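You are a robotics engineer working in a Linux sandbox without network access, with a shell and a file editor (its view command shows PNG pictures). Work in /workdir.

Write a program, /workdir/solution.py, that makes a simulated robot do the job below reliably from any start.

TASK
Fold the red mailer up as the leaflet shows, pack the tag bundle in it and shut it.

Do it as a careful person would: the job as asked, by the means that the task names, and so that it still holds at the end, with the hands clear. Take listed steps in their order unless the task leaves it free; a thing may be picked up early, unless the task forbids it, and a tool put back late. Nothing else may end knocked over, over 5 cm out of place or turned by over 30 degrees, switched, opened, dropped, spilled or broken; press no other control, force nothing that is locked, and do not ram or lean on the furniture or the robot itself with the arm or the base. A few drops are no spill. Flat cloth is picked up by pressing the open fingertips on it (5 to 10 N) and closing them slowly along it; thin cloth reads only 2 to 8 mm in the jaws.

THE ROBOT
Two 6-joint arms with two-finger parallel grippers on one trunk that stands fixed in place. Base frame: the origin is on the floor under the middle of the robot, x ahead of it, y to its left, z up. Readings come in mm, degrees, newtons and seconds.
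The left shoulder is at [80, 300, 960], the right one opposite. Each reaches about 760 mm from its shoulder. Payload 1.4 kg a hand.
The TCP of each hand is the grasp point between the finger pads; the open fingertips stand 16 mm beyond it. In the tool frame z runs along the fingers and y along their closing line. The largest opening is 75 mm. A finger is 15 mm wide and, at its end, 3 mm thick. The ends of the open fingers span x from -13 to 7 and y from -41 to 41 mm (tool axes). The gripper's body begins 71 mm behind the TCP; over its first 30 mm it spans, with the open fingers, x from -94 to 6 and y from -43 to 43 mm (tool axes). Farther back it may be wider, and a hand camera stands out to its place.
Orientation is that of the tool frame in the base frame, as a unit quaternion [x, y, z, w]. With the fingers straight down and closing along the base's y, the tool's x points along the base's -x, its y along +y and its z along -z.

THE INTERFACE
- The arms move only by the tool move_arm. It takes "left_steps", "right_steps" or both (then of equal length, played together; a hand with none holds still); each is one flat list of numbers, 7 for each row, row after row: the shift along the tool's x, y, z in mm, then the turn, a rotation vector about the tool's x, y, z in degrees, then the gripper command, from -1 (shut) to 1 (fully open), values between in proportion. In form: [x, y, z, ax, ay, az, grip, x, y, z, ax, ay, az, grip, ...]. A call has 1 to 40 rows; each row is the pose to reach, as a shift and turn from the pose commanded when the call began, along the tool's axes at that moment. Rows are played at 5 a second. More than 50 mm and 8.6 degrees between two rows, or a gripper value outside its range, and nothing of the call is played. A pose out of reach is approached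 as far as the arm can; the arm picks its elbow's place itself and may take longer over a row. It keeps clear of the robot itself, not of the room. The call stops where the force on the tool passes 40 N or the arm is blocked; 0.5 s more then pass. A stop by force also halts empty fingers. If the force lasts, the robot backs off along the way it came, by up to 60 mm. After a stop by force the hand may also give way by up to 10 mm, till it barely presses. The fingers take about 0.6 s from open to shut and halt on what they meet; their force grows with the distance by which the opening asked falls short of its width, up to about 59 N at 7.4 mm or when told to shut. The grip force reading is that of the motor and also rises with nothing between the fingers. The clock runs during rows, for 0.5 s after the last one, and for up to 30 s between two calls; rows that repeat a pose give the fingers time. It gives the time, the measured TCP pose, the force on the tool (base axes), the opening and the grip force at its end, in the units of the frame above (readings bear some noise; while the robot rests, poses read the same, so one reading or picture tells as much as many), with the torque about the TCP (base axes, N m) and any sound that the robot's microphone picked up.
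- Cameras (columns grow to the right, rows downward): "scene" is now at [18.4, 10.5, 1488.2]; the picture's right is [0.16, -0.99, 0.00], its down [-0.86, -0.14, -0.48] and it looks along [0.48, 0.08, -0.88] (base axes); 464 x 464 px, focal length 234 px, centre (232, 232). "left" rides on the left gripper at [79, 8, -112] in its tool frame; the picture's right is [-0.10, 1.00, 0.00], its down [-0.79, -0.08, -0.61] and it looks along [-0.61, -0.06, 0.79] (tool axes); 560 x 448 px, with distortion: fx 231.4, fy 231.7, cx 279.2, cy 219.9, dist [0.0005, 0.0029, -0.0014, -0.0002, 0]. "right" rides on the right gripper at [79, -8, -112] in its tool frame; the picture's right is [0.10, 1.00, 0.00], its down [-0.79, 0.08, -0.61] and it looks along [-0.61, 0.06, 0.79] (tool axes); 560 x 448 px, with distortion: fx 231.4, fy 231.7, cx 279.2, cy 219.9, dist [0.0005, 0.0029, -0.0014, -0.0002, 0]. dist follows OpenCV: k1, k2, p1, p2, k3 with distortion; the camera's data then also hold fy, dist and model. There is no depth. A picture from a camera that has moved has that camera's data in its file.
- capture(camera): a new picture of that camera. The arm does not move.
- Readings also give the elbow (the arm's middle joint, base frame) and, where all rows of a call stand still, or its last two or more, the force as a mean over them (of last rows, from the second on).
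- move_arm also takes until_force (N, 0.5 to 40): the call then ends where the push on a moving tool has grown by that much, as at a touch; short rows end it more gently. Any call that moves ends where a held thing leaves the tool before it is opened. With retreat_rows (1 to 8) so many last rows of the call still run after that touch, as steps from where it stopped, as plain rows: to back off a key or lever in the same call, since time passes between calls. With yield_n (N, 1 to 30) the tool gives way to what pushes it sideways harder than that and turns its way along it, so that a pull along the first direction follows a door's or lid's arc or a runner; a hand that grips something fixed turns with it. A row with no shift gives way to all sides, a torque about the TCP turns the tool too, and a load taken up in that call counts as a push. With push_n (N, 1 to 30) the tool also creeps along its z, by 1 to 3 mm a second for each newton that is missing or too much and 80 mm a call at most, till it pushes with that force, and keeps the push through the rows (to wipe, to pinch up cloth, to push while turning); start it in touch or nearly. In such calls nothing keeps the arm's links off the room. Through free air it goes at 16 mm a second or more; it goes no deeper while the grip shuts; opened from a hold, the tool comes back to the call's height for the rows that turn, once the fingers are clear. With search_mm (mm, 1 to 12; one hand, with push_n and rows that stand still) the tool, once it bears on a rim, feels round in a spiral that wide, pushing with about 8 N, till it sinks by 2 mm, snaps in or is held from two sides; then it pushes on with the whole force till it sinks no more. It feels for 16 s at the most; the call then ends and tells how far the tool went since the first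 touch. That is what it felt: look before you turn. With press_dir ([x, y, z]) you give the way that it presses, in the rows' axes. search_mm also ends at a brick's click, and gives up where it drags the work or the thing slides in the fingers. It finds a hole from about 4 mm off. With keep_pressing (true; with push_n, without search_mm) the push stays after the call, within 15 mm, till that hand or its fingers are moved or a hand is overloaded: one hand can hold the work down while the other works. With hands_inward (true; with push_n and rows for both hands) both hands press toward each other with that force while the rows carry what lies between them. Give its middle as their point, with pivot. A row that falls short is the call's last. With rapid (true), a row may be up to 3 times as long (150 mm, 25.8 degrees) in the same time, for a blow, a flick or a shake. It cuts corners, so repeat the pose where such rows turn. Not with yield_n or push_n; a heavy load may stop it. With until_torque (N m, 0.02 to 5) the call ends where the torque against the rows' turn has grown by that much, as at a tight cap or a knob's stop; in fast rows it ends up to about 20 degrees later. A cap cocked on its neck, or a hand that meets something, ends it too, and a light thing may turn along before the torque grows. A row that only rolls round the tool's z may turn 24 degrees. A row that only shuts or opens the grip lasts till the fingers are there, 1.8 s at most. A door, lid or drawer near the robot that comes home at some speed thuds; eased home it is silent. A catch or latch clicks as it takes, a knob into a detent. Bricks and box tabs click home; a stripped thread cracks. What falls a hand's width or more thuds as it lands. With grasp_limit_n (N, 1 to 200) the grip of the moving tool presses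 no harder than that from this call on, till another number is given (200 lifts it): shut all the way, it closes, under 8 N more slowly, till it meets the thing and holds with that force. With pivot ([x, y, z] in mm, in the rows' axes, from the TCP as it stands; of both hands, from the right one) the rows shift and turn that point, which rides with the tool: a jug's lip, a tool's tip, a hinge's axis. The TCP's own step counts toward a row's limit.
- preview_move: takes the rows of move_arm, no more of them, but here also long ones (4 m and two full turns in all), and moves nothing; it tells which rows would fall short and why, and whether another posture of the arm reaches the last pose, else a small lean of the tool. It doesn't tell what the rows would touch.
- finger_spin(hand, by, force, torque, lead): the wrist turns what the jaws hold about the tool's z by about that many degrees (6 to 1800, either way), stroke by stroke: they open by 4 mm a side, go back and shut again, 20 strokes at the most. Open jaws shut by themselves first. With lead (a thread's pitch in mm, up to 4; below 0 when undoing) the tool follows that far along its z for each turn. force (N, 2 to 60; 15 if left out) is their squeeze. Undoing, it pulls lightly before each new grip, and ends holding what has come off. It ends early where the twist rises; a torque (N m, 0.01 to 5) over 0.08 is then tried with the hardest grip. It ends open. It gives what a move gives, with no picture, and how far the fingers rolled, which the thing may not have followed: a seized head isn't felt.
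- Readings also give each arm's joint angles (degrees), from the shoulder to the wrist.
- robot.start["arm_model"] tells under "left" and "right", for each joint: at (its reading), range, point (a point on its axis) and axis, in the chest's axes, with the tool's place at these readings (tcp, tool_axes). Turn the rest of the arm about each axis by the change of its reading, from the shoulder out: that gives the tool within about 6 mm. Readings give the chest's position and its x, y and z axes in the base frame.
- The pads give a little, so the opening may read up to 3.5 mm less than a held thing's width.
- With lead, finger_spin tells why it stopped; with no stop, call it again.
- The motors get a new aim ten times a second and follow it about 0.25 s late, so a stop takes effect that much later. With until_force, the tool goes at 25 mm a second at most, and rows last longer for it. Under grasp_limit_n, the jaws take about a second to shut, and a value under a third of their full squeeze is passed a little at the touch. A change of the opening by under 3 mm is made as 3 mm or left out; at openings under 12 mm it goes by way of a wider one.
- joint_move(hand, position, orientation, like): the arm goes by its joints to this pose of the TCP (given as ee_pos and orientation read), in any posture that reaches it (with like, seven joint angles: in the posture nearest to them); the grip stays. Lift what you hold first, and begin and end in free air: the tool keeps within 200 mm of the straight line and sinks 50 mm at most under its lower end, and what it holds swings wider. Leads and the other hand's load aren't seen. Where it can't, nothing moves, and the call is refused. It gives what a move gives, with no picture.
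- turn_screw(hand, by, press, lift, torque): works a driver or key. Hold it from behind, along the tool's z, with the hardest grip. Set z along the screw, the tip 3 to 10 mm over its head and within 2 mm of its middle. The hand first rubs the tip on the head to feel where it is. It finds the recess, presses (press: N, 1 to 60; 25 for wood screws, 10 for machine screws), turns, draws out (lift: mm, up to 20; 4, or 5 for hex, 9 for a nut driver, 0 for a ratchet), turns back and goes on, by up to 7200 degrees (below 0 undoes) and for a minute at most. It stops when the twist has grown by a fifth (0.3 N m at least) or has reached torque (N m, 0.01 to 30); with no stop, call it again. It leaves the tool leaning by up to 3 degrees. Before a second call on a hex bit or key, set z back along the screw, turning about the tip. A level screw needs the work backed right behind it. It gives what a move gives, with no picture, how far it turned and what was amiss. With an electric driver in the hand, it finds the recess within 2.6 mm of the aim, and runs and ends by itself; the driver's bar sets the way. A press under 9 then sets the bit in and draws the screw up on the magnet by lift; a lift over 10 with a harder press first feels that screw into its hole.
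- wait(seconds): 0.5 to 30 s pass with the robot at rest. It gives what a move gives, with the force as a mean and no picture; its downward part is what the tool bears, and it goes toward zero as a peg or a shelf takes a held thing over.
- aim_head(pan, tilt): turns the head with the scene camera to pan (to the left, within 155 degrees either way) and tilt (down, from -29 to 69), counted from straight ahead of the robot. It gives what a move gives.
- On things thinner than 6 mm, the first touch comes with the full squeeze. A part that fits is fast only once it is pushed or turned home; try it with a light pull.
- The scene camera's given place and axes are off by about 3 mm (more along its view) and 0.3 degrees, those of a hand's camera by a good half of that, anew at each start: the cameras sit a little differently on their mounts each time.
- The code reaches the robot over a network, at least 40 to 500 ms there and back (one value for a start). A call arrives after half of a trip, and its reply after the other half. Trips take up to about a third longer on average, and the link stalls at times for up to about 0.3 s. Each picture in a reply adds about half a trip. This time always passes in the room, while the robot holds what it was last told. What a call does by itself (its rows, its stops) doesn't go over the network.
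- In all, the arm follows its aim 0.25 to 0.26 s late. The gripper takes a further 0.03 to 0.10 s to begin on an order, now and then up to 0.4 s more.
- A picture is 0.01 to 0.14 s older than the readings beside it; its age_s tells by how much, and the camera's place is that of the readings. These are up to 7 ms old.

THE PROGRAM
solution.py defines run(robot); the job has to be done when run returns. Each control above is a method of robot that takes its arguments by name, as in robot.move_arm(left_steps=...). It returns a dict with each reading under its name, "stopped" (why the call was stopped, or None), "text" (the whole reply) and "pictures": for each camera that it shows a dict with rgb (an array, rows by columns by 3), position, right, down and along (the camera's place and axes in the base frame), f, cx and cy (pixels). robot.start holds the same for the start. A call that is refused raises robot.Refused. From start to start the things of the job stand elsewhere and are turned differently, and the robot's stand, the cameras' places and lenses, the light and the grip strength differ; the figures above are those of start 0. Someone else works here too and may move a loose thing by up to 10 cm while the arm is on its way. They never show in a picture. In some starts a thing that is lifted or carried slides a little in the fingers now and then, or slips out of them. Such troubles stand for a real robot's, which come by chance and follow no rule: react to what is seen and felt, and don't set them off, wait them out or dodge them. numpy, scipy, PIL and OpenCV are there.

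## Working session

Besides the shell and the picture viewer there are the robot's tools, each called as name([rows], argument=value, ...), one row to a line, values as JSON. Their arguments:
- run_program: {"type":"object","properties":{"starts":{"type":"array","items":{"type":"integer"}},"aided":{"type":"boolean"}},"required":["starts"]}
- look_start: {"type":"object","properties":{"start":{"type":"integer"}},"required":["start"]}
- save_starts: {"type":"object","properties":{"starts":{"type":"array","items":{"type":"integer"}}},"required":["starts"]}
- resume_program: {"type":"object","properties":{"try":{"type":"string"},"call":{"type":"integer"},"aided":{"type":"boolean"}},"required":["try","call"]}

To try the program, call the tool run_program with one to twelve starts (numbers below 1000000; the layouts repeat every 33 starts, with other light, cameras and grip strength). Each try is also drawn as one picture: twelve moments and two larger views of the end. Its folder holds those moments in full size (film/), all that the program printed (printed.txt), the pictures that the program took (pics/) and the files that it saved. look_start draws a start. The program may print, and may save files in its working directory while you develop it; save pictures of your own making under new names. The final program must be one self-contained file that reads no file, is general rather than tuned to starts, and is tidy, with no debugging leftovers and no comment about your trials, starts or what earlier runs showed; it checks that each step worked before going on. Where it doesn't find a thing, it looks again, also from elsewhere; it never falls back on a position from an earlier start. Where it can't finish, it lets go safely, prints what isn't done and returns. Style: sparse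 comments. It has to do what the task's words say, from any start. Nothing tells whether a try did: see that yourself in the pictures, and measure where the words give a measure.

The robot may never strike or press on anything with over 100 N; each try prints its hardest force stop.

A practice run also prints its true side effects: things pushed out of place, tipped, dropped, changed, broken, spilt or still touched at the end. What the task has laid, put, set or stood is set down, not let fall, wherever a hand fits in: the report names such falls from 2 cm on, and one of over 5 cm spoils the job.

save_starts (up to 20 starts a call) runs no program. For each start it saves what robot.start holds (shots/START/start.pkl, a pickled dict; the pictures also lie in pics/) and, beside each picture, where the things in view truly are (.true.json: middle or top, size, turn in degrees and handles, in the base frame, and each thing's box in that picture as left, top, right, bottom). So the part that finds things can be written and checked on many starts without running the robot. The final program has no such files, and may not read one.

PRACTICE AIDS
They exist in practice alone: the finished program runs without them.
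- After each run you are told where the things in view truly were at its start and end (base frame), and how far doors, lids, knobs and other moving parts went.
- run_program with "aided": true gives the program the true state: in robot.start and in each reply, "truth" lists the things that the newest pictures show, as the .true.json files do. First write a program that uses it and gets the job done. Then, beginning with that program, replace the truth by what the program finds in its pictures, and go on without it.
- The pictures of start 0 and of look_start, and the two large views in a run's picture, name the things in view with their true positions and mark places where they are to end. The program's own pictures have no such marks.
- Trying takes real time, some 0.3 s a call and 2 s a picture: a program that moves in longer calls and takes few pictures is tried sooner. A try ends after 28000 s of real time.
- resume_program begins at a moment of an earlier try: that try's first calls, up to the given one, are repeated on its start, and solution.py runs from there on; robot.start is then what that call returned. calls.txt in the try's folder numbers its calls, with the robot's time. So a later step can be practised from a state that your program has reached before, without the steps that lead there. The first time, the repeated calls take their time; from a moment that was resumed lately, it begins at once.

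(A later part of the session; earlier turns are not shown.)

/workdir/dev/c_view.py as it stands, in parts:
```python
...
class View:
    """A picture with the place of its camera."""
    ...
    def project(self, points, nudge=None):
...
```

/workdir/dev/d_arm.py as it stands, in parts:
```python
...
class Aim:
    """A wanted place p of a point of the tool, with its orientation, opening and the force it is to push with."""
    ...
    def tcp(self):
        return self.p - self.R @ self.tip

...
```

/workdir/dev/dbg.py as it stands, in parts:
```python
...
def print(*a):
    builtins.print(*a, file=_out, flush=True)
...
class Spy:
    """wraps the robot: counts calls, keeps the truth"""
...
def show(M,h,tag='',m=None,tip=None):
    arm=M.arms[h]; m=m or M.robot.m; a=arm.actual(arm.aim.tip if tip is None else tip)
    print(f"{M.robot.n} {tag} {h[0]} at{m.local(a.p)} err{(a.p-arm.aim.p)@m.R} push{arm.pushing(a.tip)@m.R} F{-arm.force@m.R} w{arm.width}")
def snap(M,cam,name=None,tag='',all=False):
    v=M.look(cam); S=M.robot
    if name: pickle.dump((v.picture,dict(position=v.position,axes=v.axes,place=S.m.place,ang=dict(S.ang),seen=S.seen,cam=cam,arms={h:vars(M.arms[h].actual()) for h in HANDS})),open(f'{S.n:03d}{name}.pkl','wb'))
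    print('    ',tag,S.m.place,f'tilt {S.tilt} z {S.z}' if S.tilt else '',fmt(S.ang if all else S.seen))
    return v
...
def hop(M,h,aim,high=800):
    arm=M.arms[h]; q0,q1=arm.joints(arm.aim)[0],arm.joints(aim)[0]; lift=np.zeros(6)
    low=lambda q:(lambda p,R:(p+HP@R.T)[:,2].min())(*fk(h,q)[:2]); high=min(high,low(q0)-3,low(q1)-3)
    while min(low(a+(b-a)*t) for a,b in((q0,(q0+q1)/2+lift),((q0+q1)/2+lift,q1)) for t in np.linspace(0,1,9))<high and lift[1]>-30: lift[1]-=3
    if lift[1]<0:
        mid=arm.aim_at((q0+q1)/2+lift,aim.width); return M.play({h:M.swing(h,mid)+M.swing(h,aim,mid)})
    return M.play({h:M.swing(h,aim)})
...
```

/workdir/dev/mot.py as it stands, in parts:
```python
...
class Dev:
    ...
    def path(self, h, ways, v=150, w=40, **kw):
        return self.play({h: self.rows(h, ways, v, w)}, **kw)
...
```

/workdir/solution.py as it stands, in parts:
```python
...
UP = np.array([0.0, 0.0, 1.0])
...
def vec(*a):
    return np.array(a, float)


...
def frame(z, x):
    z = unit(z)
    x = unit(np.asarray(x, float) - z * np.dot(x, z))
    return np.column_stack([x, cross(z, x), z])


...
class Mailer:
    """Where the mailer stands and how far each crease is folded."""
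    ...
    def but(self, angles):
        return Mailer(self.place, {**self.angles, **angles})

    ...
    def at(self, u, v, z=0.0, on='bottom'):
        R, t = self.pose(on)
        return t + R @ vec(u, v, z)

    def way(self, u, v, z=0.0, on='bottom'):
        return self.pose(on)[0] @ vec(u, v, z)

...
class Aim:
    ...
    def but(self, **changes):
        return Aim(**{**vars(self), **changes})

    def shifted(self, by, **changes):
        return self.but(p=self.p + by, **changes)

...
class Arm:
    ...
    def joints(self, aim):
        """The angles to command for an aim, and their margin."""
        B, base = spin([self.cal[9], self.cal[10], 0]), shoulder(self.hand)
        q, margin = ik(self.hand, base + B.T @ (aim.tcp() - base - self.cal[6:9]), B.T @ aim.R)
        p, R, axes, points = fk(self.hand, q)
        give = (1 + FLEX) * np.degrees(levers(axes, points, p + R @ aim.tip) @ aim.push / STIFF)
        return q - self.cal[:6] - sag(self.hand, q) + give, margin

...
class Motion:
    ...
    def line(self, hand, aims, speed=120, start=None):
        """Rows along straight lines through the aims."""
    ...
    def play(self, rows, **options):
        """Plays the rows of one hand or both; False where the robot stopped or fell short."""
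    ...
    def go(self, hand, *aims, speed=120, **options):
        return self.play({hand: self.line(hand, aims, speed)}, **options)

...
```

```bash
cd /workdir && ls v runs/011_start11 runs/011_start11/pics | head -80; cat sheet.py; cat tab.py; python3 tab.py
```

```text
runs/011_start11:
031hand.pkl
033hand.pkl
037hand.pkl
039hand.pkl
041hand.pkl
calls.txt
film
film.png
out.txt
pics
printed.txt
solution.py
state28.pk

runs/011_start11/pics:
000_left.json
000_left.png
000_right.json
000_right.png
000_scene.json
000_scene.png
001_scene.json
001_scene.png
005_left.json
005_left.png
007_left.json
007_left.png
010_left.json
010_left.png
012_left.json
012_left.png
015_left.json
015_left.png
017_left.json
017_left.png
022_right.json
022_right.png
024_right.json
024_right.png
027_right.json
027_right.png
029_right.json
029_right.png
032_right.json
032_right.png
034_right.json
034_right.png
040_right.json
040_right.png
042_right.json
042_right.png
047_right.json
047_right.png
049_right.json
049_right.png
052_right.json
052_right.png

v:
a.png
all.png
b.png
l0.png
s0.png
import sys,glob,pickle,cv2,numpy as np,os
# usage: sheet.py run names... [-c cols] [-s scale] [-r x0,y0,x1,y1]
a=sys.argv[1:]; opt={'-c':3,'-s':1.0,'-r':None,'-o':'v/a.png'}
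for k in list(opt):
    if k in a:
        i=a.index(k); opt[k]=a[i+1]; del a[i:i+2]
run=sorted(glob.glob(f'runs/{a[0]}*'))[-1] if a[0]!='last' else sorted(glob.glob('runs/*'))[-1]
ims=[]
for n in a[1:]:
    fs=sorted(glob.glob(f'{run}/{n}.pkl'),key=os.path.getmtime) or sorted(glob.glob(f'{run}/{n}.png')) or sorted(glob.glob(f'{run}/pics/{n}.png'))
    fs.sort()
    for f in fs:
        im=pickle.load(open(f,'rb'))[0]['rgb'][:,:,::-1].copy() if f.endswith('pkl') else cv2.imread(f)
        if im.shape[:2]==(448,560):
            im=cv2.rotate(im,cv2.ROTATE_180)
            if opt['-r']:
                x0,y0,x1,y1=map(int,opt['-r'].split(',')); im=im[y0:y1,x0:x1]
        elif im.shape[:2]==(464,464): im=cv2.resize(im[110:334,92:372],(560,448),interpolation=cv2.INTER_CUBIC)
        if ims: im=cv2.resize(im,ims[0].shape[1::-1],interpolation=cv2.INTER_CUBIC)
        else: im=cv2.resize(im,None,fx=float(opt['-s']),fy=float(opt['-s']),interpolation=cv2.INTER_CUBIC)
        im=cv2.convertScaleAbs(im,alpha=1.45)
        cv2.putText(im,os.path.basename(f)[:-4],(4,16),0,0.55,(0,255,255),2)
        ims.append(im)
c=min(int(opt['-c']),len(ims))
while len(ims)%c: ims.append(ims[0]*0)
cv2.imwrite(opt['-o'],np.vstack([np.hstack(ims[i:i+c]) for i in range(0,len(ims),c)]))
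import json,glob,pickle,numpy as np
for i in range(33):
    th={}
    for c in ['scene','left','right']:
        for t in json.load(open(f'shots/{i}/pics/000_{c}.true.json'))['things']: th[t['name']]=t
    d=pickle.load(open(f'shots/{i}/start.pkl','rb'))
    m=th.get('red mailer'); b=th.get('tag bundle')
    fw=th.get('red mailer front wall'); bw=th.get('red mailer back wall')
    ang=None
    if bw and m:
        v=np.array(bw['pivot'])-m['centre']; ang=round(np.degrees(np.arctan2(v[1],v[0])))
    elif fw and m:
        v=-np.array(fw['pivot'])+m['centre']; ang=round(np.degrees(np.arctan2(v[1],v[0])))
    print(i,m and (m['centre'],m['size'],m['yaw']),'lid dir',ang,b and (b['centre'],b['size'],b['yaw']),d['head pan, tilt'],np.round(d['pictures']['scene']['position']),round(d['pictures']['scene']['f']),d['chest position'][2])
names=set()
for f in glob.glob('shots/*/pics/*.true.json'):
    for t in json.load(open(f))['things']: names.add(t['name'])
print(sorted(names))
0 ([353.0, 194.0, 741.0], [161.0, 92.0, 2.0], -73.0) lid dir 16 ([480.0, -62.0, 751.0], [105.0, 55.0, 22.0], -123.0) [9.2, 61.2] [  18.   10. 1488.] 234 960.0
1 ([489.0, 232.0, 741.0], [161.0, 92.0, 2.0], -101.0) lid dir -11 ([594.0, -22.0, 751.0], [105.0, 55.0, 22.0], -15.0) [25.4, 57.6] [  17.   30. 1492.] 207 959.9
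2 ([465.0, 103.0, 741.0], [161.0, 92.0, 2.0], 27.0) lid dir 117 ([714.0, -44.0, 751.0], [105.0, 55.0, 22.0], 168.0) [5.6, 48.9] [  32.    8. 1504.] 233 960.1
3 ([401.0, 114.0, 741.0], [161.0, 92.0, 2.0], -94.0) lid dir -4 ([529.0, -128.0, 751.0], [105.0, 55.0, 22.0], 156.0) [5.0, 66.2] [  13.    5. 1483.] 233 959.8
4 ([420.0, 75.0, 741.0], [161.0, 92.0, 2.0], 64.0) lid dir 153 ([427.0, -107.0, 751.0], [105.0, 55.0, 22.0], -152.0) [-11.3, 67.1] [  11.  -11. 1482.] 186 960.0
5 ([536.0, 289.0, 741.0], [161.0, 92.0, 2.0], 25.0) lid dir 116 ([541.0, 38.0, 751.0], [105.0, 55.0, 22.0], 135.0) [21.2, 55.7] [  21.   26. 1495.] 184 959.8
6 ([513.0, 269.0, 741.0], [161.0, 92.0, 2.0], 49.0) lid dir 139 ([513.0, 0.0, 751.0], [105.0, 55.0, 22.0], -33.0) [25.8, 45.0] [  27.   35. 1509.] 180 960.0
7 ([412.0, -82.0, 741.0], [161.0, 92.0, 2.0], -98.0) lid dir -9 ([615.0, -256.0, 751.0], [105.0, 55.0, 22.0], 4.0) [-9.0, 56.9] [  23.  -11. 1493.] 184 960.0
8 ([459.0, 138.0, 741.0], [161.0, 92.0, 2.0], -127.0) lid dir -37 ([562.0, -96.0, 751.0], [105.0, 55.0, 22.0], 175.0) [14.6, 59.3] [  19.   17. 1490.] 174 960.0
9 ([395.0, 89.0, 741.0], [161.0, 92.0, 2.0], -124.0) lid dir -34 ([511.0, -142.0, 751.0], [105.0, 55.0, 22.0], -107.0) [-11.8, 53.0] [  27.  -15. 1498.] 200 960.0
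10 ([424.0, 51.0, 741.0], [161.0, 92.0, 2.0], -104.0) lid dir -14 ([559.0, -182.0, 751.0], [105.0, 55.0, 22.0], 149.0) [1.2, 59.3] [  22.    2. 1490.] 208 959.9
11 ([410.0, -9.0, 741.0], [161.0, 92.0, 2.0], -77.0) lid dir 13 ([531.0, -178.0, 751.0], [105.0, 55.0, 22.0], 91.0) [-10.0, 62.9] [  16.  -11. 1486.] 221 960.0
12 ([384.0, 73.0, 741.0], [161.0, 92.0, 2.0], -112.0) lid dir -23 ([504.0, -100.0, 753.0], [105.0, 55.0, 22.0], 5.0) [0.1, 58.6] [  22.    0. 1491.] 213 959.9
13 ([482.0, 44.0, 741.0], [161.0, 92.0, 2.0], -93.0) lid dir -2 ([500.0, -129.0, 753.0], [105.0, 55.0, 22.0], -62.0) [-0.8, 58.2] [ 2.300e+01 -1.000e+00  1.492e+03] 206 960.0
14 ([459.0, 168.0, 741.0], [161.0, 92.0, 2.0], -108.0) lid dir -18 ([534.0, -122.0, 751.0], [105.0, 55.0, 22.0], 154.0) [12.9, 58.4] [  21.   15. 1491.] 176 960.1
15 ([483.0, 110.0, 741.0], [161.0, 92.0, 2.0], 21.0) lid dir 110 ([452.0, -50.0, 751.0], [105.0, 55.0, 22.0], -160.0) [4.7, 65.8] [  14.    5. 1483.] 216 960.1
16 ([486.0, 150.0, 741.0], [161.0, 92.0, 2.0], 4.0) lid dir 94 ([503.0, -116.0, 751.0], [105.0, 55.0, 22.0], 162.0) [-13.0, 68.8] [   8.  -12. 1480.] 198 959.9
17 ([478.0, 256.0, 741.0], [161.0, 92.0, 2.0], 179.0) lid dir -91 ([576.0, -62.0, 751.0], [105.0, 55.0, 22.0], -14.0) [6.5, 57.9] [  23.    8. 1492.] 180 960.1
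18 ([477.0, 133.0, 741.0], [161.0, 92.0, 2.0], -86.0) lid dir 4 ([647.0, -98.0, 751.0], [105.0, 55.0, 22.0], 128.0) [9.4, 58.5] [  21.   11. 1491.] 219 959.9
19 ([458.0, 193.0, 741.0], [161.0, 92.0, 2.0], -116.0) lid dir -26 ([717.0, -10.0, 751.0], [105.0, 55.0, 22.0], 155.0) [1.4, 59.3] [  21.    2. 1490.] 202 959.9
20 ([564.0, 176.0, 741.0], [161.0, 92.0, 2.0], 66.0) lid dir 156 ([598.0, -95.0, 751.0], [105.0, 55.0, 22.0], 145.0) [18.3, 60.0] [  17.   21. 1490.] 181 960.2
21 ([466.0, 245.0, 741.0], [161.0, 92.0, 2.0], -125.0) lid dir -34 ([604.0, -105.0, 751.0], [105.0, 55.0, 22.0], -56.0) [9.3, 65.1] [  14.   10. 1484.] 198 960.1
22 ([501.0, 202.0, 741.0], [161.0, 92.0, 2.0], -86.0) lid dir 4 ([656.0, 15.0, 751.0], [105.0, 55.0, 22.0], -73.0) [10.5, 47.5] [  32.   14. 1506.] 206 960.0
23 ([500.0, 230.0, 741.0], [161.0, 92.0, 2.0], -139.0) lid dir -49 ([678.0, -84.0, 751.0], [105.0, 55.0, 22.0], 133.0) [11.9, 52.3] [  27.   16. 1499.] 220 960.2
24 ([335.0, 23.0, 741.0], [161.0, 92.0, 2.0], -57.0) lid dir 33 ([492.0, -140.0, 751.0], [105.0, 55.0, 22.0], -151.0) [0.2, 68.8] [  10.    0. 1480.] 187 960.1
25 ([528.0, 80.0, 741.0], [161.0, 92.0, 2.0], 56.0) lid dir None ([631.0, -77.0, 751.0], [105.0, 55.0, 22.0], -162.0) [6.4, 64.5] [  15.    7. 1485.] 212 959.9
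26 ([477.0, 16.0, 741.0], [161.0, 92.0, 2.0], 71.0) lid dir 162 ([614.0, -168.0, 751.0], [105.0, 55.0, 22.0], -17.0) [-8.3, 56.6] [  24.  -10. 1494.] 195 960.0
27 ([359.0, 238.0, 741.0], [161.0, 92.0, 2.0], -46.0) lid dir 44 ([430.0, -114.0, 751.0], [105.0, 55.0, 22.0], 21.0) [5.5, 63.8] [  16.    6. 1485.] 175 960.2
28 ([471.0, 118.0, 741.0], [161.0, 92.0, 2.0], -132.0) lid dir -41 ([630.0, -123.0, 751.0], [105.0, 55.0, 22.0], -115.0) [13.6, 52.3] [  27.   18. 1499.] 186 959.9
29 ([463.0, 235.0, 741.0], [161.0, 92.0, 2.0], 177.0) lid dir -94 ([509.0, -85.0, 751.0], [105.0, 55.0, 22.0], 156.0) [19.9, 53.4] [  23.   25. 1498.] 218 959.9
30 ([498.0, 155.0, 741.0], [161.0, 92.0, 2.0], -83.0) lid dir 6 ([572.0, -93.0, 751.0], [105.0, 55.0, 22.0], 93.0) [19.8, 65.2] [  11.   20. 1484.] 186 959.9
31 ([425.0, 91.0, 741.0], [161.0, 92.0, 2.0], -78.0) lid dir 13 ([543.0, -61.0, 751.0], [105.0, 55.0, 22.0], 91.0) [12.8, 63.9] [  14.   14. 1485.] 200 959.8
32 ([454.0, 115.0, 741.0], [161.0, 92.0, 2.0], 7.0) lid dir 97 ([408.0, -133.0, 751.0], [105.0, 55.0, 22.0], -107.0) [-12.3, 56.5] [  23.  -15. 1494.] 174 960.0
['red mailer', 'red mailer back wall', 'red mailer front wall', 'red mailer inside', 'red mailer left back ear', 'red mailer left front ear', 'red mailer left inner wall', 'red mailer left lid wing', 'red mailer left outer wall', 'red mailer left wall top', 'red mailer lid', 'red mailer right back ear', 'red mailer right front ear', 'red mailer right inner wall', 'red mailer right lid wing', 'red mailer right outer wall', 'red mailer right wall top', 'red mailer tuck flap', 'tag bundle']
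```

View /workdir/start0/pics/000_scene.png

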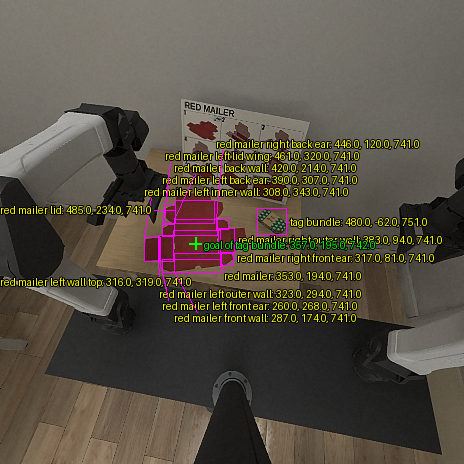

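```bash
cd /workdir && python3 -c "
import cv2
for n in ['a','all','b','l0','s0']:
    print(n,cv2.imread(f'v/{n}.png').shape)
"; ls runs/00[345]*; cat runs/011_start11/out.txt | tail -20; cat dev/e2.py dev/e3.py
```

```text
a (896, 1680, 3)
all (1280, 1720, 3)
b (770, 1760, 3)
l0 (1120, 1400, 3)
s0 (1100, 1100, 3)
runs/003_start2:
pics

runs/004_start0:
calls.txt
film
film.png
pics
printed.txt
solution.py

runs/005_start0:
b0.pkl
b1.pkl
b2.pkl
b3.pkl
b4.pkl
b5.pkl
c0.pkl
c1.pkl
c2.pkl
c3.pkl
c4.pkl
c5.pkl
c6.pkl
c7.pkl
calls.txt
film
film.png
log.pkl
pics
printed.txt
solution.py
  sight left [-1.3 -0.7 -0.3] [ 0.4 -0.1 -0.1]
  sight left [ 0.2  2.5 -0.2] [-0.2  0.1  0.1]
  sight left [ 0.4  1.1 -0.3] [-0.   0.2  0.1]
  sight left [ 0.8  0.9 -0. ] [ 0.2  0.1 -0.1]
left [0.01, 0.0, 0.63, 1.91, 1.13, -1.98, 10.68, -5.13, -0.49, 0.08, -0.64, -0.08, 0.96, 0.04, -0.12, -0.04, -0.02]
  sight right [-0.6  0.2  0.1] [ 1.  -0.1 -1. ]
  sight right [ 2.1 -2.   1.4] [ 0. -0.  0.]
  sight right [ 1.   0.3 -1.8] [ 0.3 -0.9  0. ]
  sight right [-1.7 -0.4  0.1] [ 0.3  0.3 -0.1]
  sight right [-0.2 -0.   0.1] [ 0.1 -0.  -0.1]
  sight right [ 0.1 -0.1  0.5] [-0.1  0.3  0.1]
right [0.09, 0.46, -0.35, -0.56, -0.05, 0.99, -2.58, -1.35, -0.77, 0.11, -0.73, 1.58, -1.59, 1.64, -0.21, -0.2, 0.06]
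STATE 28
      [410.2  -8.9 -77.4]  
      [410.2  -8.9 -77.4]  
   ! 35 ['left hand out of reach, approached as far as the arm can: row 12 (row 12: joint 6 at its end (1 is at the shoulder); short by 2.0 mm and 6.0 degrees)']
      [410.2  -8.9 -77.4]  
   ! 38 ['left hand out of reach, approached as far as the arm can: row 3 (row 3: joint 6 at its end (1 is at the shoulder); short by 2.0 mm and 4.0 degrees)']
      [410.2  -8.9 -77.4]  
      [410.2  -8.9 -77.4]  
def run(robot):
    A=Dev(robot)
    o,F=true_frame(A)
    W=lambda u,v,z: o+F@[u,v,z]
    D=lambda u,v,z: F@np.array([u,v,z],float)
    RL=frame(D(0.7,0,-1),D(0,-1,0))
    A.path('left',[(tcp(W(-30,0,120),RL),RL,-0.9),(tcp(W(-30,0,15),RL),)]); A.show('left')
    A.go('left',tcp(W(-40,0,-6),RL),v=30);A.show('left')
    A.cap('left'); o,F=true_frame(A)
    t=np.radians(45)
    RR=frame(D(-np.sin(t),0,-np.cos(t)),D(0,-1,0))
    s=np.sign(RR[:,1]@D(1,0,0)); loc=(0,s*39,16)
    A.path('right',[(tcp(W(200,-20,120),RR,loc),RR,1),(tcp(W(200,-20,15),RR,loc),)]); A.show('right')
    A.go('right',tcp(W(195,-20,0),RR,loc),v=30); A.show('right')
    for u,z in [(175,0),(160,0),(158,8),(154,14),(150,22),(145,30),(140,38)]:
        A.go('right',tcp(W(u,-20,z),RR,loc),v=25); A.show('right',f'u={u},{z}')
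        A.cap('right'); A.angles()
    o,F=true_frame(A)
    def arc(r,a): return tcp(W(132.5+r*np.cos(np.radians(a)),-20,r*np.sin(np.radians(a))),RR,loc)
    for amax in [80,100,115,130,145,160,175]:
        A.path('right',[(arc(36,a),) for a in range(60,amax+1,5)],v=60); A.show('right',f'max {amax}'); A.cap('right',f'r{A.n:02d}'); A.angles()
        A.path('right',[(arc(36,a),) for a in range(amax,29,-5)],v=60); A.cap('right'); A.angles('rest')
        if amax in (100,145): robot.wait(seconds=10); A.cap('right'); A.angles('after 10 s')
    A.path('right',[(arc(36,a),) for a in range(60,amax+1,5)],v=60); robot.wait(seconds=20); A.cap('right'); A.angles('held 20')
    A.path('right',[(arc(36,a),) for a in range(amax,29,-5)],v=60); A.cap('right'); A.angles('rest')
    robot.wait(seconds=30); A.cap('right'); A.angles('after 30 s')
    robot.wait(seconds=30); A.cap('right'); A.angles('after 60 s')
    A.save()
def run(robot):
    A=Dev(robot)
    A.cap('scene','scene0')
    o,F=true_frame(A)
    rng=np.random.default_rng(int(o[0]))
    U=np.array([(178,0),(-178,0),(178,40),(-178,40),(178,-40),(-178,-40),(100,-88),(-100,-88),(0,-92),(119,70),(-119,70),(108,150),(-108,150),(50,223),(-50,223)],float)
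    P=o+np.c_[U,U[:,0]*0]@F.T
    for h in HANDS:
        other='right' if h=='left' else 'left'
        A.play({other:jrows(A,other,np.array([-50,0,100,70,90,0.]),-1),h:jrows(A,h,ik(h,*A.cmd[h][:2])[0],-1)})
        pic=robot.start['pictures'][h]; p0=np.array(robot.start[h+'_ee_pos']); R0=Rot.from_quat(robot.start[h+'_orientation']).as_matrix()
        cp=R0.T@(pic['position']-p0); C=R0.T@np.c_[pic['right'],pic['down'],pic['along']]
        Q=[]
        for it in range(60000):
            q=rng.uniform([-20,0,50,-30,35,-110],[80,90,160,85,145,110])
            p,R,_,_=fk(h,q)
            H=p+HP@R.T
            if H[:,2].min()<785 or H[:,2].min()>880 or H[:,0].max()>560 or H[:,0].min()<150 or R[2,2]>-0.45: continue
            c=(P-p-R@cp)@R@C
            uv=231*c[:,:2]/c[:,2:]+[279,220]
            vis=(c[:,2]>0)&(uv[:,0]>10)&(uv[:,0]<550)&(uv[:,1]>10)&(uv[:,1]<400)&~((abs(uv[:,0]-290)<130)&(uv[:,1]>260))&(c[:,2]<330)
            if vis.sum()>=11: Q.append(q)
            if len(Q)>=22: break
        print(h,len(Q),it)
        for k,q in enumerate(Q):
            q0=ik(h,*A.cmd[h][:2])[0]
            lift=np.zeros(6)
            while min((lambda p,R:(p+HP@R.T)[:,2].min())(*fk(h,a+(b-a)*t)[:2]) for a,b in((q0,(q0+q)/2+lift),((q0+q)/2+lift,q)) for t in np.linspace(0,1,9))<775 and lift[1]>-30: lift+=[0,-3,0,0,0,0]
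            if lift[1]<0: A.play({h:jrows(A,h,(q0+q)/2+lift)})
            A.play({h:jrows(A,h,q)})
            A.cap(h,f'{h}{k:02d}')
    A.save()
```

View /workdir/v/a.png

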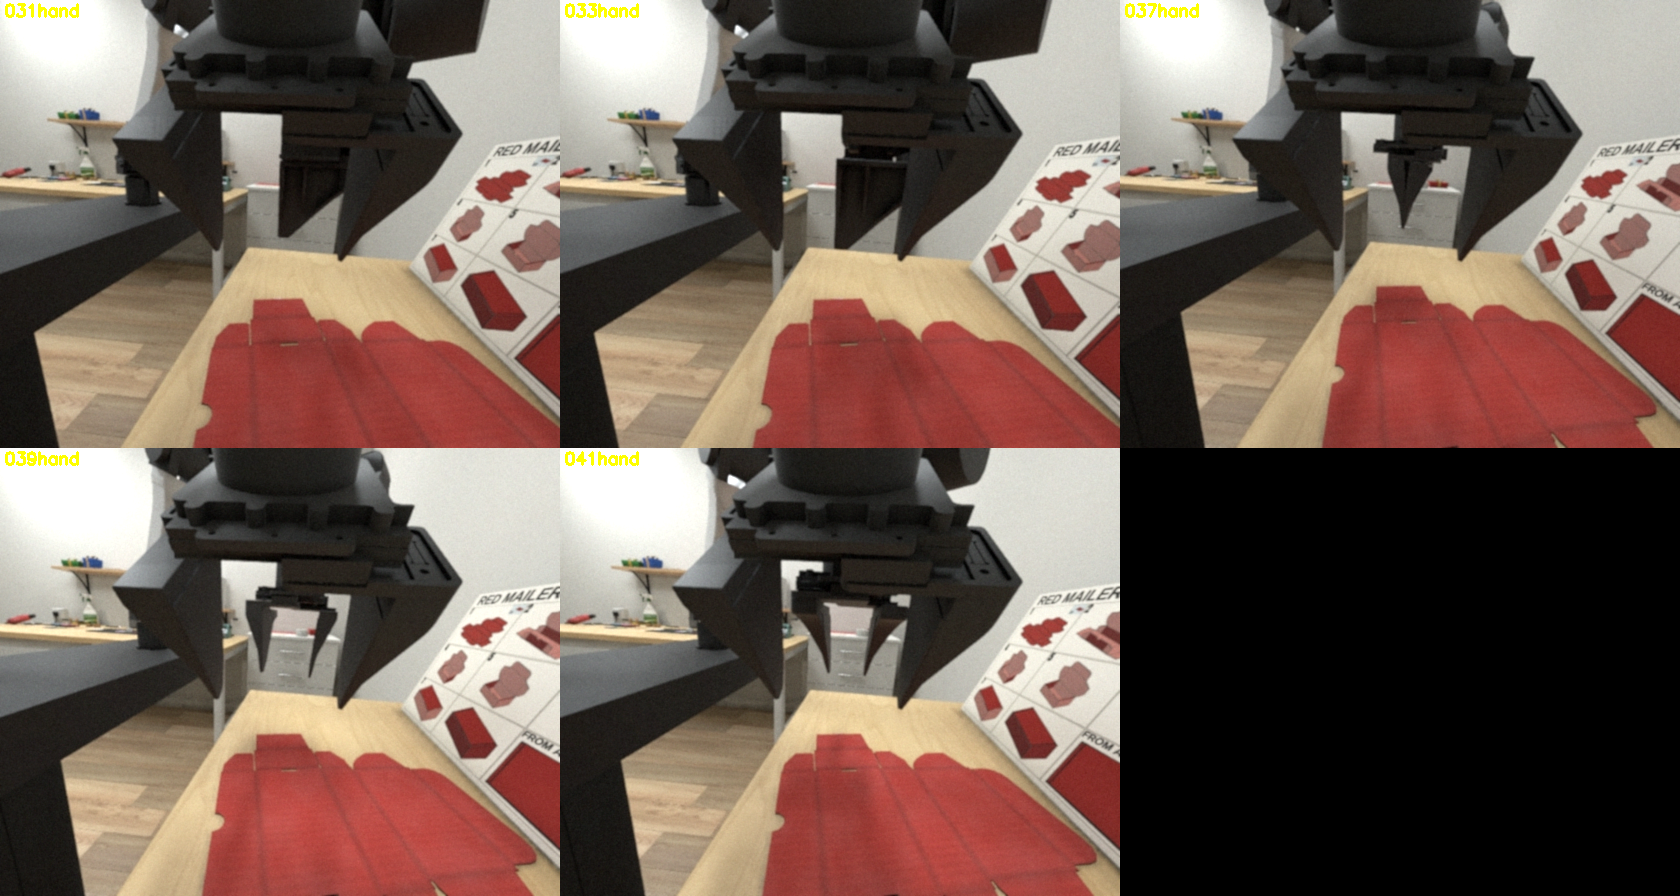

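```bash
cd /workdir && cat dev/[a-d]_*.py > lib.py && cat > dev/fing.py <<'E'
import sys; sys.path.insert(0,'/workdir')
from lib import *
import pickle
ims=[]
for n,plane,off in (('031','x',0),('033','x',None),('037','y',7),('039','y',7)):
    pic,d=pickle.load(open(f'runs/011_start11/{n}hand.pkl','rb'))
    v=View(pic,d['position'],d['axes']); a=Aim(**d['arms']['left'])
    c=(v.position-a.tcp())@a.R
    print(n,c)
    S=4
    zs=np.arange(-110,25,1/S); 
    if plane=='x':
        xs=np.arange(-100,20,1/S); X,Z=np.meshgrid(xs,zs); o=0 if off==0 else np.sign(c[1])*39
        P=np.stack([X,X*0+o,Z],-1)
    else:
        xs=np.arange(-60,60,1/S); X,Z=np.meshgrid(xs,zs); P=np.stack([X*0+np.sign(c[0])*off,X,Z],-1)
    px=v.project(a.tcp()+P@a.R.T).astype(np.float32)
    im=cv2.remap(pic['rgb'][:,:,::-1].copy(),px[...,0],px[...,1],cv2.INTER_CUBIC)
    im=(255*(im/255.)**0.5).astype(np.uint8)
    for x in range(int(xs[0]),int(xs[-1]),10):
        k=int((x-xs[0])*S); im[::4,k]=(0,255,0) if x else (0,0,255); cv2.putText(im,str(x),(k-10,10),0,0.33,(0,255,255),1)
    for z in range(-110,25,10):
        k=int((z+110)*S); im[k,::4]=(0,255,0) if z else (0,0,255); cv2.putText(im,str(z),(0,k),0,0.33,(0,255,255),1)
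    ims.append(im)
cv2.imwrite('v/a.png',np.hstack(ims))
E
python3 dev/fing.py
```

```text
031 [  -9.78397123 -235.92058663  -54.46999561]
033 [  -7.98313041 -236.46468798  -54.52701153]
037 [272.9432088  -39.64342941 -52.97223035]
039 [276.00344898 -33.49324591 -50.366821  ]
```

View /workdir/v/a.png

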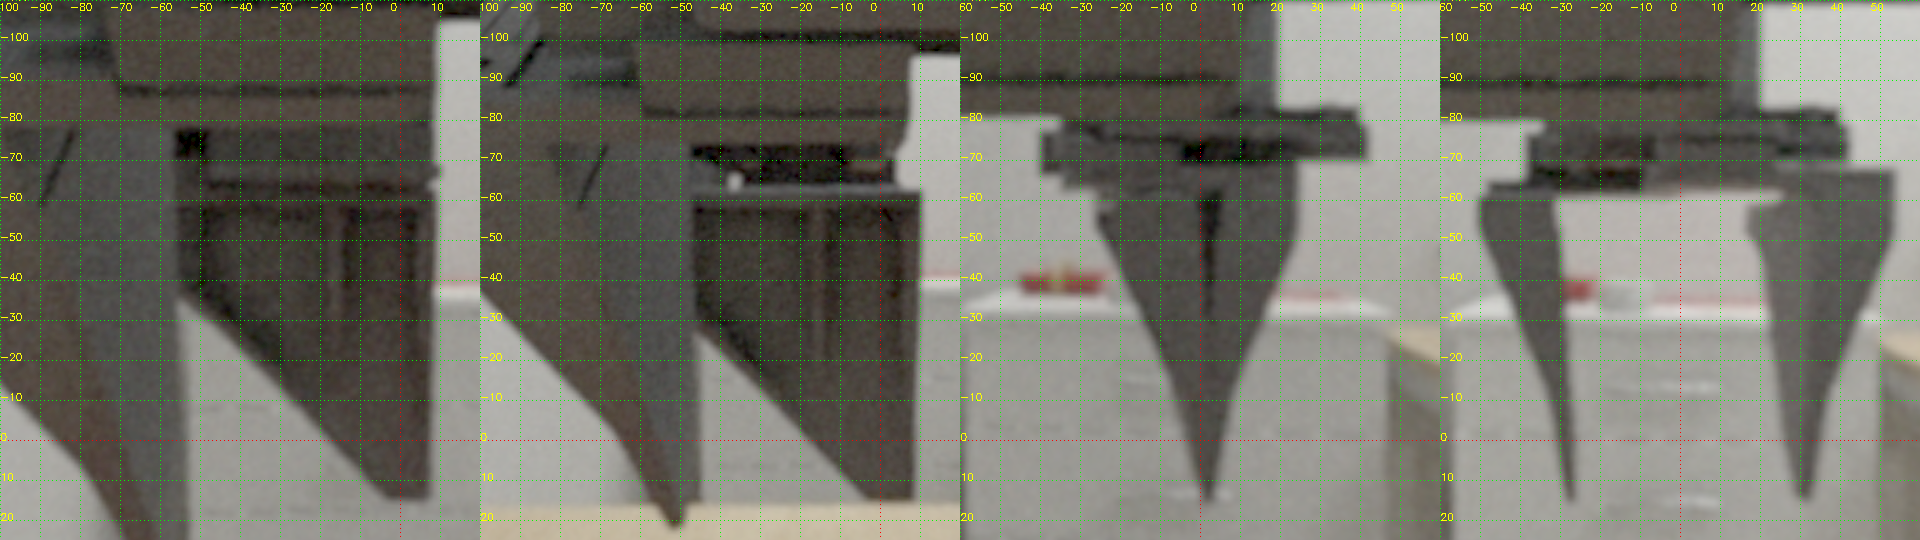

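View /workdir/v/l0.png

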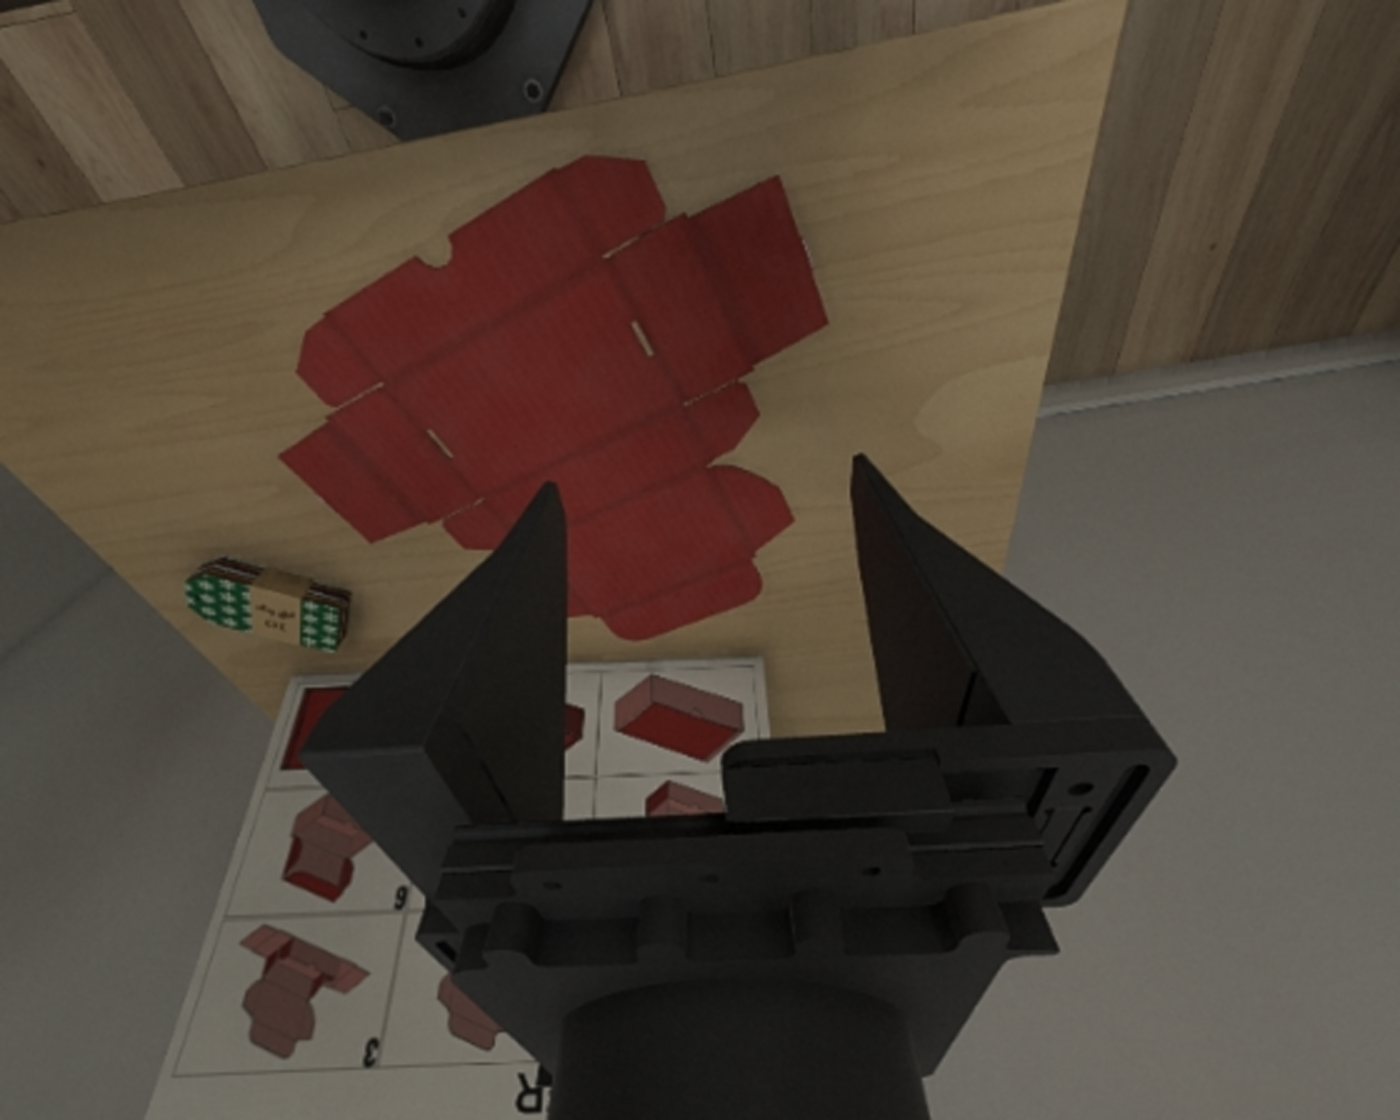

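```bash
cd /workdir
cat > mk.sh <<'E'
#!/bin/bash
# mk.sh X.py [state.pk]
cd /workdir; cat dev/[a-m]_*.py > lib.py; cat lib.py dev/dbg.py > solution.py
if [ -n "$2" ]; then echo "STATE='$(base64 -w0 $2)'" >> solution.py; fi
cat "$1" >> solution.py; python3 -m py_compile solution.py
E
cat > o <<'E'
#!/bin/bash
cd /workdir; d=$(ls -dt runs/* | head -1); echo $d; cat $d/out.txt
E
chmod +x o; mkdir -p dev/old; mv dev/{avg,ba,ba2,ba3,ba4,ba5,ba6,e1,e2,e3,e4,kin,mot,stiff,table,fing}.py dev/*.pkl dev/old/
cat >> dev/dbg.py <<'E'
def restore(M):
    import base64
    st=pickle.loads(base64.b64decode(STATE)); S=M.robot
    for h,(cal,sent,aim) in st['arms'].items():
        a=M.arms[h]; a.cal=cal; a.sent=sent; a.aim=Aim(**aim)
    S.ang=st['ang']; S.m=Mailer(st['place'],S.ang); return st
def cs(a): return np.cos(np.radians(a))
def sn(a): return np.sin(np.radians(a))
E
cat > dev/e5.py <<'E'
def run(robot):
    S=Spy(robot); M=Motion(S); restore(M); m=S.m
    H=Aim(m.at(-50,30,1.6),frame(-UP,m.way(0,-1)),40)
    RR=frame(-UP,m.way(1,0))
    print(M.arms['left'].joints(H))
    H=Aim(m.at(-60,28,1.6),frame(m.way(0.3,0,-1),m.way(-1,0)),0,tip=vec(7,0,16))
    print(M.arms['left'].joints(H))
    hop(M,'left',H.shifted(UP*40)); M.go('left',H.shifted(UP*3),H.but(push=-UP*4),H.but(push=-UP*20),speed=40); show(M,'left','hold')
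    s=np.sign(RR[:,1]@m.way(0,1)); tip=vec(1,s*2.7,16); u=50
    def arc(r,a,f=0,dz=0):
        d=m.way(0,-cs(a),sn(a)); return Aim(m.at(u,-46,0.8+dz)+r*d,RR,0,-f*d,tip)
    A=Aim(m.at(u,-97,0),RR,0,tip=tip); print(M.arms['right'].joints(A))
    hop(M,'right',A.shifted(UP*40)); M.go('right',A.shifted(UP*3),speed=60); show(M,'right','above')
    M.go('right',A.but(push=-UP*2),speed=30); show(M,'right','down')
    A=Aim(m.at(u,-92.7,0),RR,0,m.way(0,2,-2),tip); M.go('right',A,speed=20); show(M,'right','edge')
    M.go('right',A.but(push=m.way(0,4,-1)),speed=20); show(M,'right','edge')
    snap(M,'right','a')
    M.play({'right':[arc(46.7,a,4,-0.8) for a in range(0,41,5)]}); show(M,'right','40'); snap(M,'right','a')
    M.go('right',arc(58,40),arc(58,0,0,3)); snap(M,'right','a','rest')
    for amax in (60,90,110,130,150,165,175):
        M.play({'right':M.line('right',[arc(38,3)],60)+[arc(38,a) for a in range(8,amax+1,8)]+[arc(38,amax)]}); show(M,'right',amax); snap(M,'right','b')
        M.play({'right':[arc(38,a) for a in range(amax,3,-8)]}); snap(M,'right',None,'rest')
    show(M,'left','hold')
E
./mk.sh dev/e5.py runs/011_start11/state28.pk
```

```text
(no output)
```

resume_program(try="011_start11", call=28, aided=true)

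```text
start 11: the program crashed; ended at 77 s after 9 calls; force stops 0; side effects: tag mailer is still touched; picture: runs/012_start11/film.png
truly, at the start (base frame, mm): red mailer middle [410.0, -9.0, 741.0], turned -77.0 degrees; tag bundle middle [531.0, -178.0, 751.0], turned 91.0 degrees; red mailer inside top [414.0, -8.0, 742.0], turned -77.0 degrees; red mailer left front ear middle [323.0, 72.0, 741.0], turned to -0.0 degrees (shut 90.0, open 0.0); red mailer left wall top middle [382.0, 118.0, 741.0], turned to -0.0 degrees (shut 90.0, open 0.0); red mailer left outer wall middle [388.0, 93.0, 741.0], turned to -0.0 degrees (shut 90.0, open 0.0); red mailer left inner wall middle [376.0, 143.0, 741.0], turned to 0.0 degrees (shut 90.0, open 0.0); red mailer front wall middle [343.0, -24.0, 741.0], turned to 0.0 degrees (shut 90.0, open 0.0); red mailer left back ear middle [455.0, 101.0, 741.0], turned to 0.0 degrees (shut 90.0, open 0.0); red mailer back wall middle [478.0, 6.0, 741.0], turned to -0.0 degrees (shut 90.0, open 0.0); red mailer left lid wing middle [527.0, 109.0, 741.0], turned to 0.0 degrees (shut 90.0, open 0.0); red mailer right front ear middle [365.0, -119.0, 741.0], turned to -0.0 degrees (shut 90.0, open 0.0); red mailer lid middle [545.0, 21.0, 741.0], turned to -0.0 degrees (shut 90.0, open 0.0); red mailer right outer wall middle [433.0, -111.0, 741.0], turned to -0.0 degrees (shut 90.0, open 0.0); red mailer right back ear middle [498.0, -90.0, 741.0], turned to 0.0 degrees (shut 90.0, open 0.0); red mailer right wall top middle [439.0, -136.0, 741.0], turned to -0.0 degrees (shut 90.0, open 0.0)
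truly, at the end (base frame, mm): red mailer middle [410.0, -9.0, 741.0], turned -77.0 degrees; tag bundle middle [531.0, -178.0, 751.0], turned 91.0 degrees; red mailer inside top [414.0, -8.0, 742.0], turned -77.0 degrees; red mailer left outer wall middle [388.0, 93.0, 741.0], turned to 0.0 degrees (shut 90.0, open 0.0); red mailer left back ear middle [455.0, 101.0, 741.0], turned to 0.0 degrees (shut 90.0, open 0.0); red mailer right front ear middle [365.0, -119.0, 741.0], turned to -0.0 degrees (shut 90.0, open 0.0); red mailer left wall top middle [382.0, 118.0, 741.0], turned to -0.0 degrees (shut 90.0, open 0.0); red mailer back wall middle [478.0, 6.0, 741.0], turned to 0.0 degrees (shut 90.0, open 0.0); red mailer front wall middle [343.0, -24.0, 741.0], turned to -0.0 degrees (shut 90.0, open 0.0); red mailer left inner wall middle [376.0, 143.0, 741.0], turned to -0.0 degrees (shut 90.0, open 0.0); red mailer left front ear middle [323.0, 72.0, 741.0], turned to 0.0 degrees (shut 90.0, open 0.0); red mailer right outer wall middle [433.0, -111.0, 741.0], turned to -0.0 degrees (shut 90.0, open 0.0); red mailer left lid wing middle [527.0, 109.0, 741.0], turned to 0.0 degrees (shut 90.0, open 0.0); red mailer right wall top middle [439.0, -136.0, 741.0], turned to -0.0 degrees (shut 90.0, open 0.0); red mailer lid middle [545.0, 21.0, 741.0], turned to -0.0 degrees (shut 90.0, open 0.0); red mailer right inner wall middle [444.0, -161.0, 741.0], turned to -0.0 degrees (shut 90.0, open 0.0)
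truly, parts that move: red mailer left front ear turns from 90 (shut) to 0 (open) degrees: -0 at the start, -0 to -0 on the way, 0 at the end; red mailer left wall top turns from 90 (shut) to 0 (open) degrees: -0 at the start, -0 to -0 on the way, -0 at the end; red mailer left outer wall turns from 90 (shut) to 0 (open) degrees: -0 at the start, -0 to -0 on the way, 0 at the end; red mailer left inner wall turns from 90 (shut) to 0 (open) degrees: 0 at the start, 0 to 0 on the way, -0 at the end; red mailer front wall turns from 90 (shut) to 0 (open) degrees: 0 at the start, 0 to 0 on the way, -0 at the end; red mailer left back ear turns from 90 (shut) to 0 (open) degrees: 0 at the start, 0 to 0 on the way, 0 at the end; red mailer back wall turns from 90 (shut) to 0 (open) degrees: -0 at the start, -0 to -0 on the way, 0 at the end; red mailer left lid wing turns from 90 (shut) to 0 (open) degrees: 0 at the start, 0 to 0 on the way, 0 at the end
Traceback (most recent call last):
  File "solution.py", line 580, in run
    M.play({'right':[arc(46.7,a,4,-0.8) for a in range(0,41,5)]}); show(M,'right','40'); snap(M,'right','a')
    ~~~~~~^^^^^^^^^^^^^^^^^^^^^^^^^^^^^^^^^^^^^^^^^^^^^^^^^^^^^^^
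  File "solution.py", line 421, in play
    reply = self.robot.move_arm(**steps, **options)
  File "solution.py", line 503, in call
    r=getattr(self.robot,name)(**kw); self.n+=1
Refused: row 1 steps farther than a row can; nothing moved
```

```bash
cd /workdir && ./o
```

```text
runs/012_start11
(array([30.8, 56.1, 72.8, 48.6, 88.5, 45.8]), np.float64(34.378119166275354))
(array([ 33.8,  44.1,  94.7,  26.2,  77.1, -39.9]), np.float64(59.73232294579694))
2 hold l at[-61.1  26.4   1.5] err[-0.9 -1.  -0.1] push[  1.1   0.4 -20.1] F[ -0.8  -1.1 -19.5] w0.0
(array([ 45.9,  38.1, 108.4,  34.2,  89.6, -58. ]), np.float64(54.35345075797717))
   ! 3 ['right hand out of reach, approached as far as the arm can: row 20 (row 20: the arm would meet the other arm; short by 27.0 mm and 7.0 degrees)']
   ! 4 ['right hand out of reach, approached as far as the arm can: row 1 (row 1: the arm would meet the other arm; short by 10.0 mm and 1.0 degrees)']
4 above r at[ 72.6 -91.3  49.9] err[0. 0. 0.] push[0. 0. 0.] F[ 0.8  1.2 -0.8] w0.0
   ! 5 ['right hand out of reach, approached as far as the arm can: row 1 (row 1: the arm would meet the other arm; short by 6.0 mm and 1.0 degrees)']
5 down r at[ 72.6 -91.3  49.8] err[0. 0. 0.] push[0. 0. 0.] F[ 0.3  1.4 -1.9] w0.0
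   ! 6 ['right hand out of reach, approached as far as the arm can: row 1 (row 1: the arm would meet the other arm; short by 3.0 mm and 0.0 degrees)']
6 edge r at[ 71.6 -91.6  49.4] err[0. 0. 0.] push[0. 0. 0.] F[-0.4  1.6 -1.3] w0.0
   ! 7 ['right hand out of reach, approached as far as the arm can: row 1 (row 1: the arm would meet the other arm; short by 4.0 mm and 1.0 degrees)']
7 edge r at[ 71.5 -91.7  49.4] err[0. 0. 0.] push[0. 0. 0.] F[-1.2  1.6 -0.8] w0.0
      [410.2  -8.9 -77.4]  
```

```bash
cd /workdir && ls runs/012_start11 runs/012_start11/film && python3 -c "
import cv2,glob
f=sorted(glob.glob('runs/012_start11/film/*'))[-1]; im=cv2.imread(f); print(f,im.shape)"; grep -n "preview" -A3 runs/005_start0/calls.txt | head -20; cat runs/012_start11/calls.txt | cut -c1-200 | tail -12
```

```text
runs/012_start11:
008a.pkl
calls.txt
film
film.png
out.txt
pics
printed.txt
solution.py

runs/012_start11/film:
00_0s.png
01_12s.png
02_19s.png
03_25s.png
04_31s.png
05_41s.png
06_48s.png
07_54s.png
08_62s.png
09_68s.png
10_74s.png
11_77s.png
runs/012_start11/film/11_77s.png (400, 640, 3)
31:31 32.5 s preview_move
25 54.0 s capture
26 57.0 s move_arm
27 57.1 s capture
28 62.0 s move_arm
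29 66.0 s move_arm
30 68.4 s move_arm
31 73.0 s move_arm
32 73.8 s move_arm
33 74.6 s move_arm
34 75.4 s move_arm
35 76.2 s move_arm
36 76.3 s capture
```

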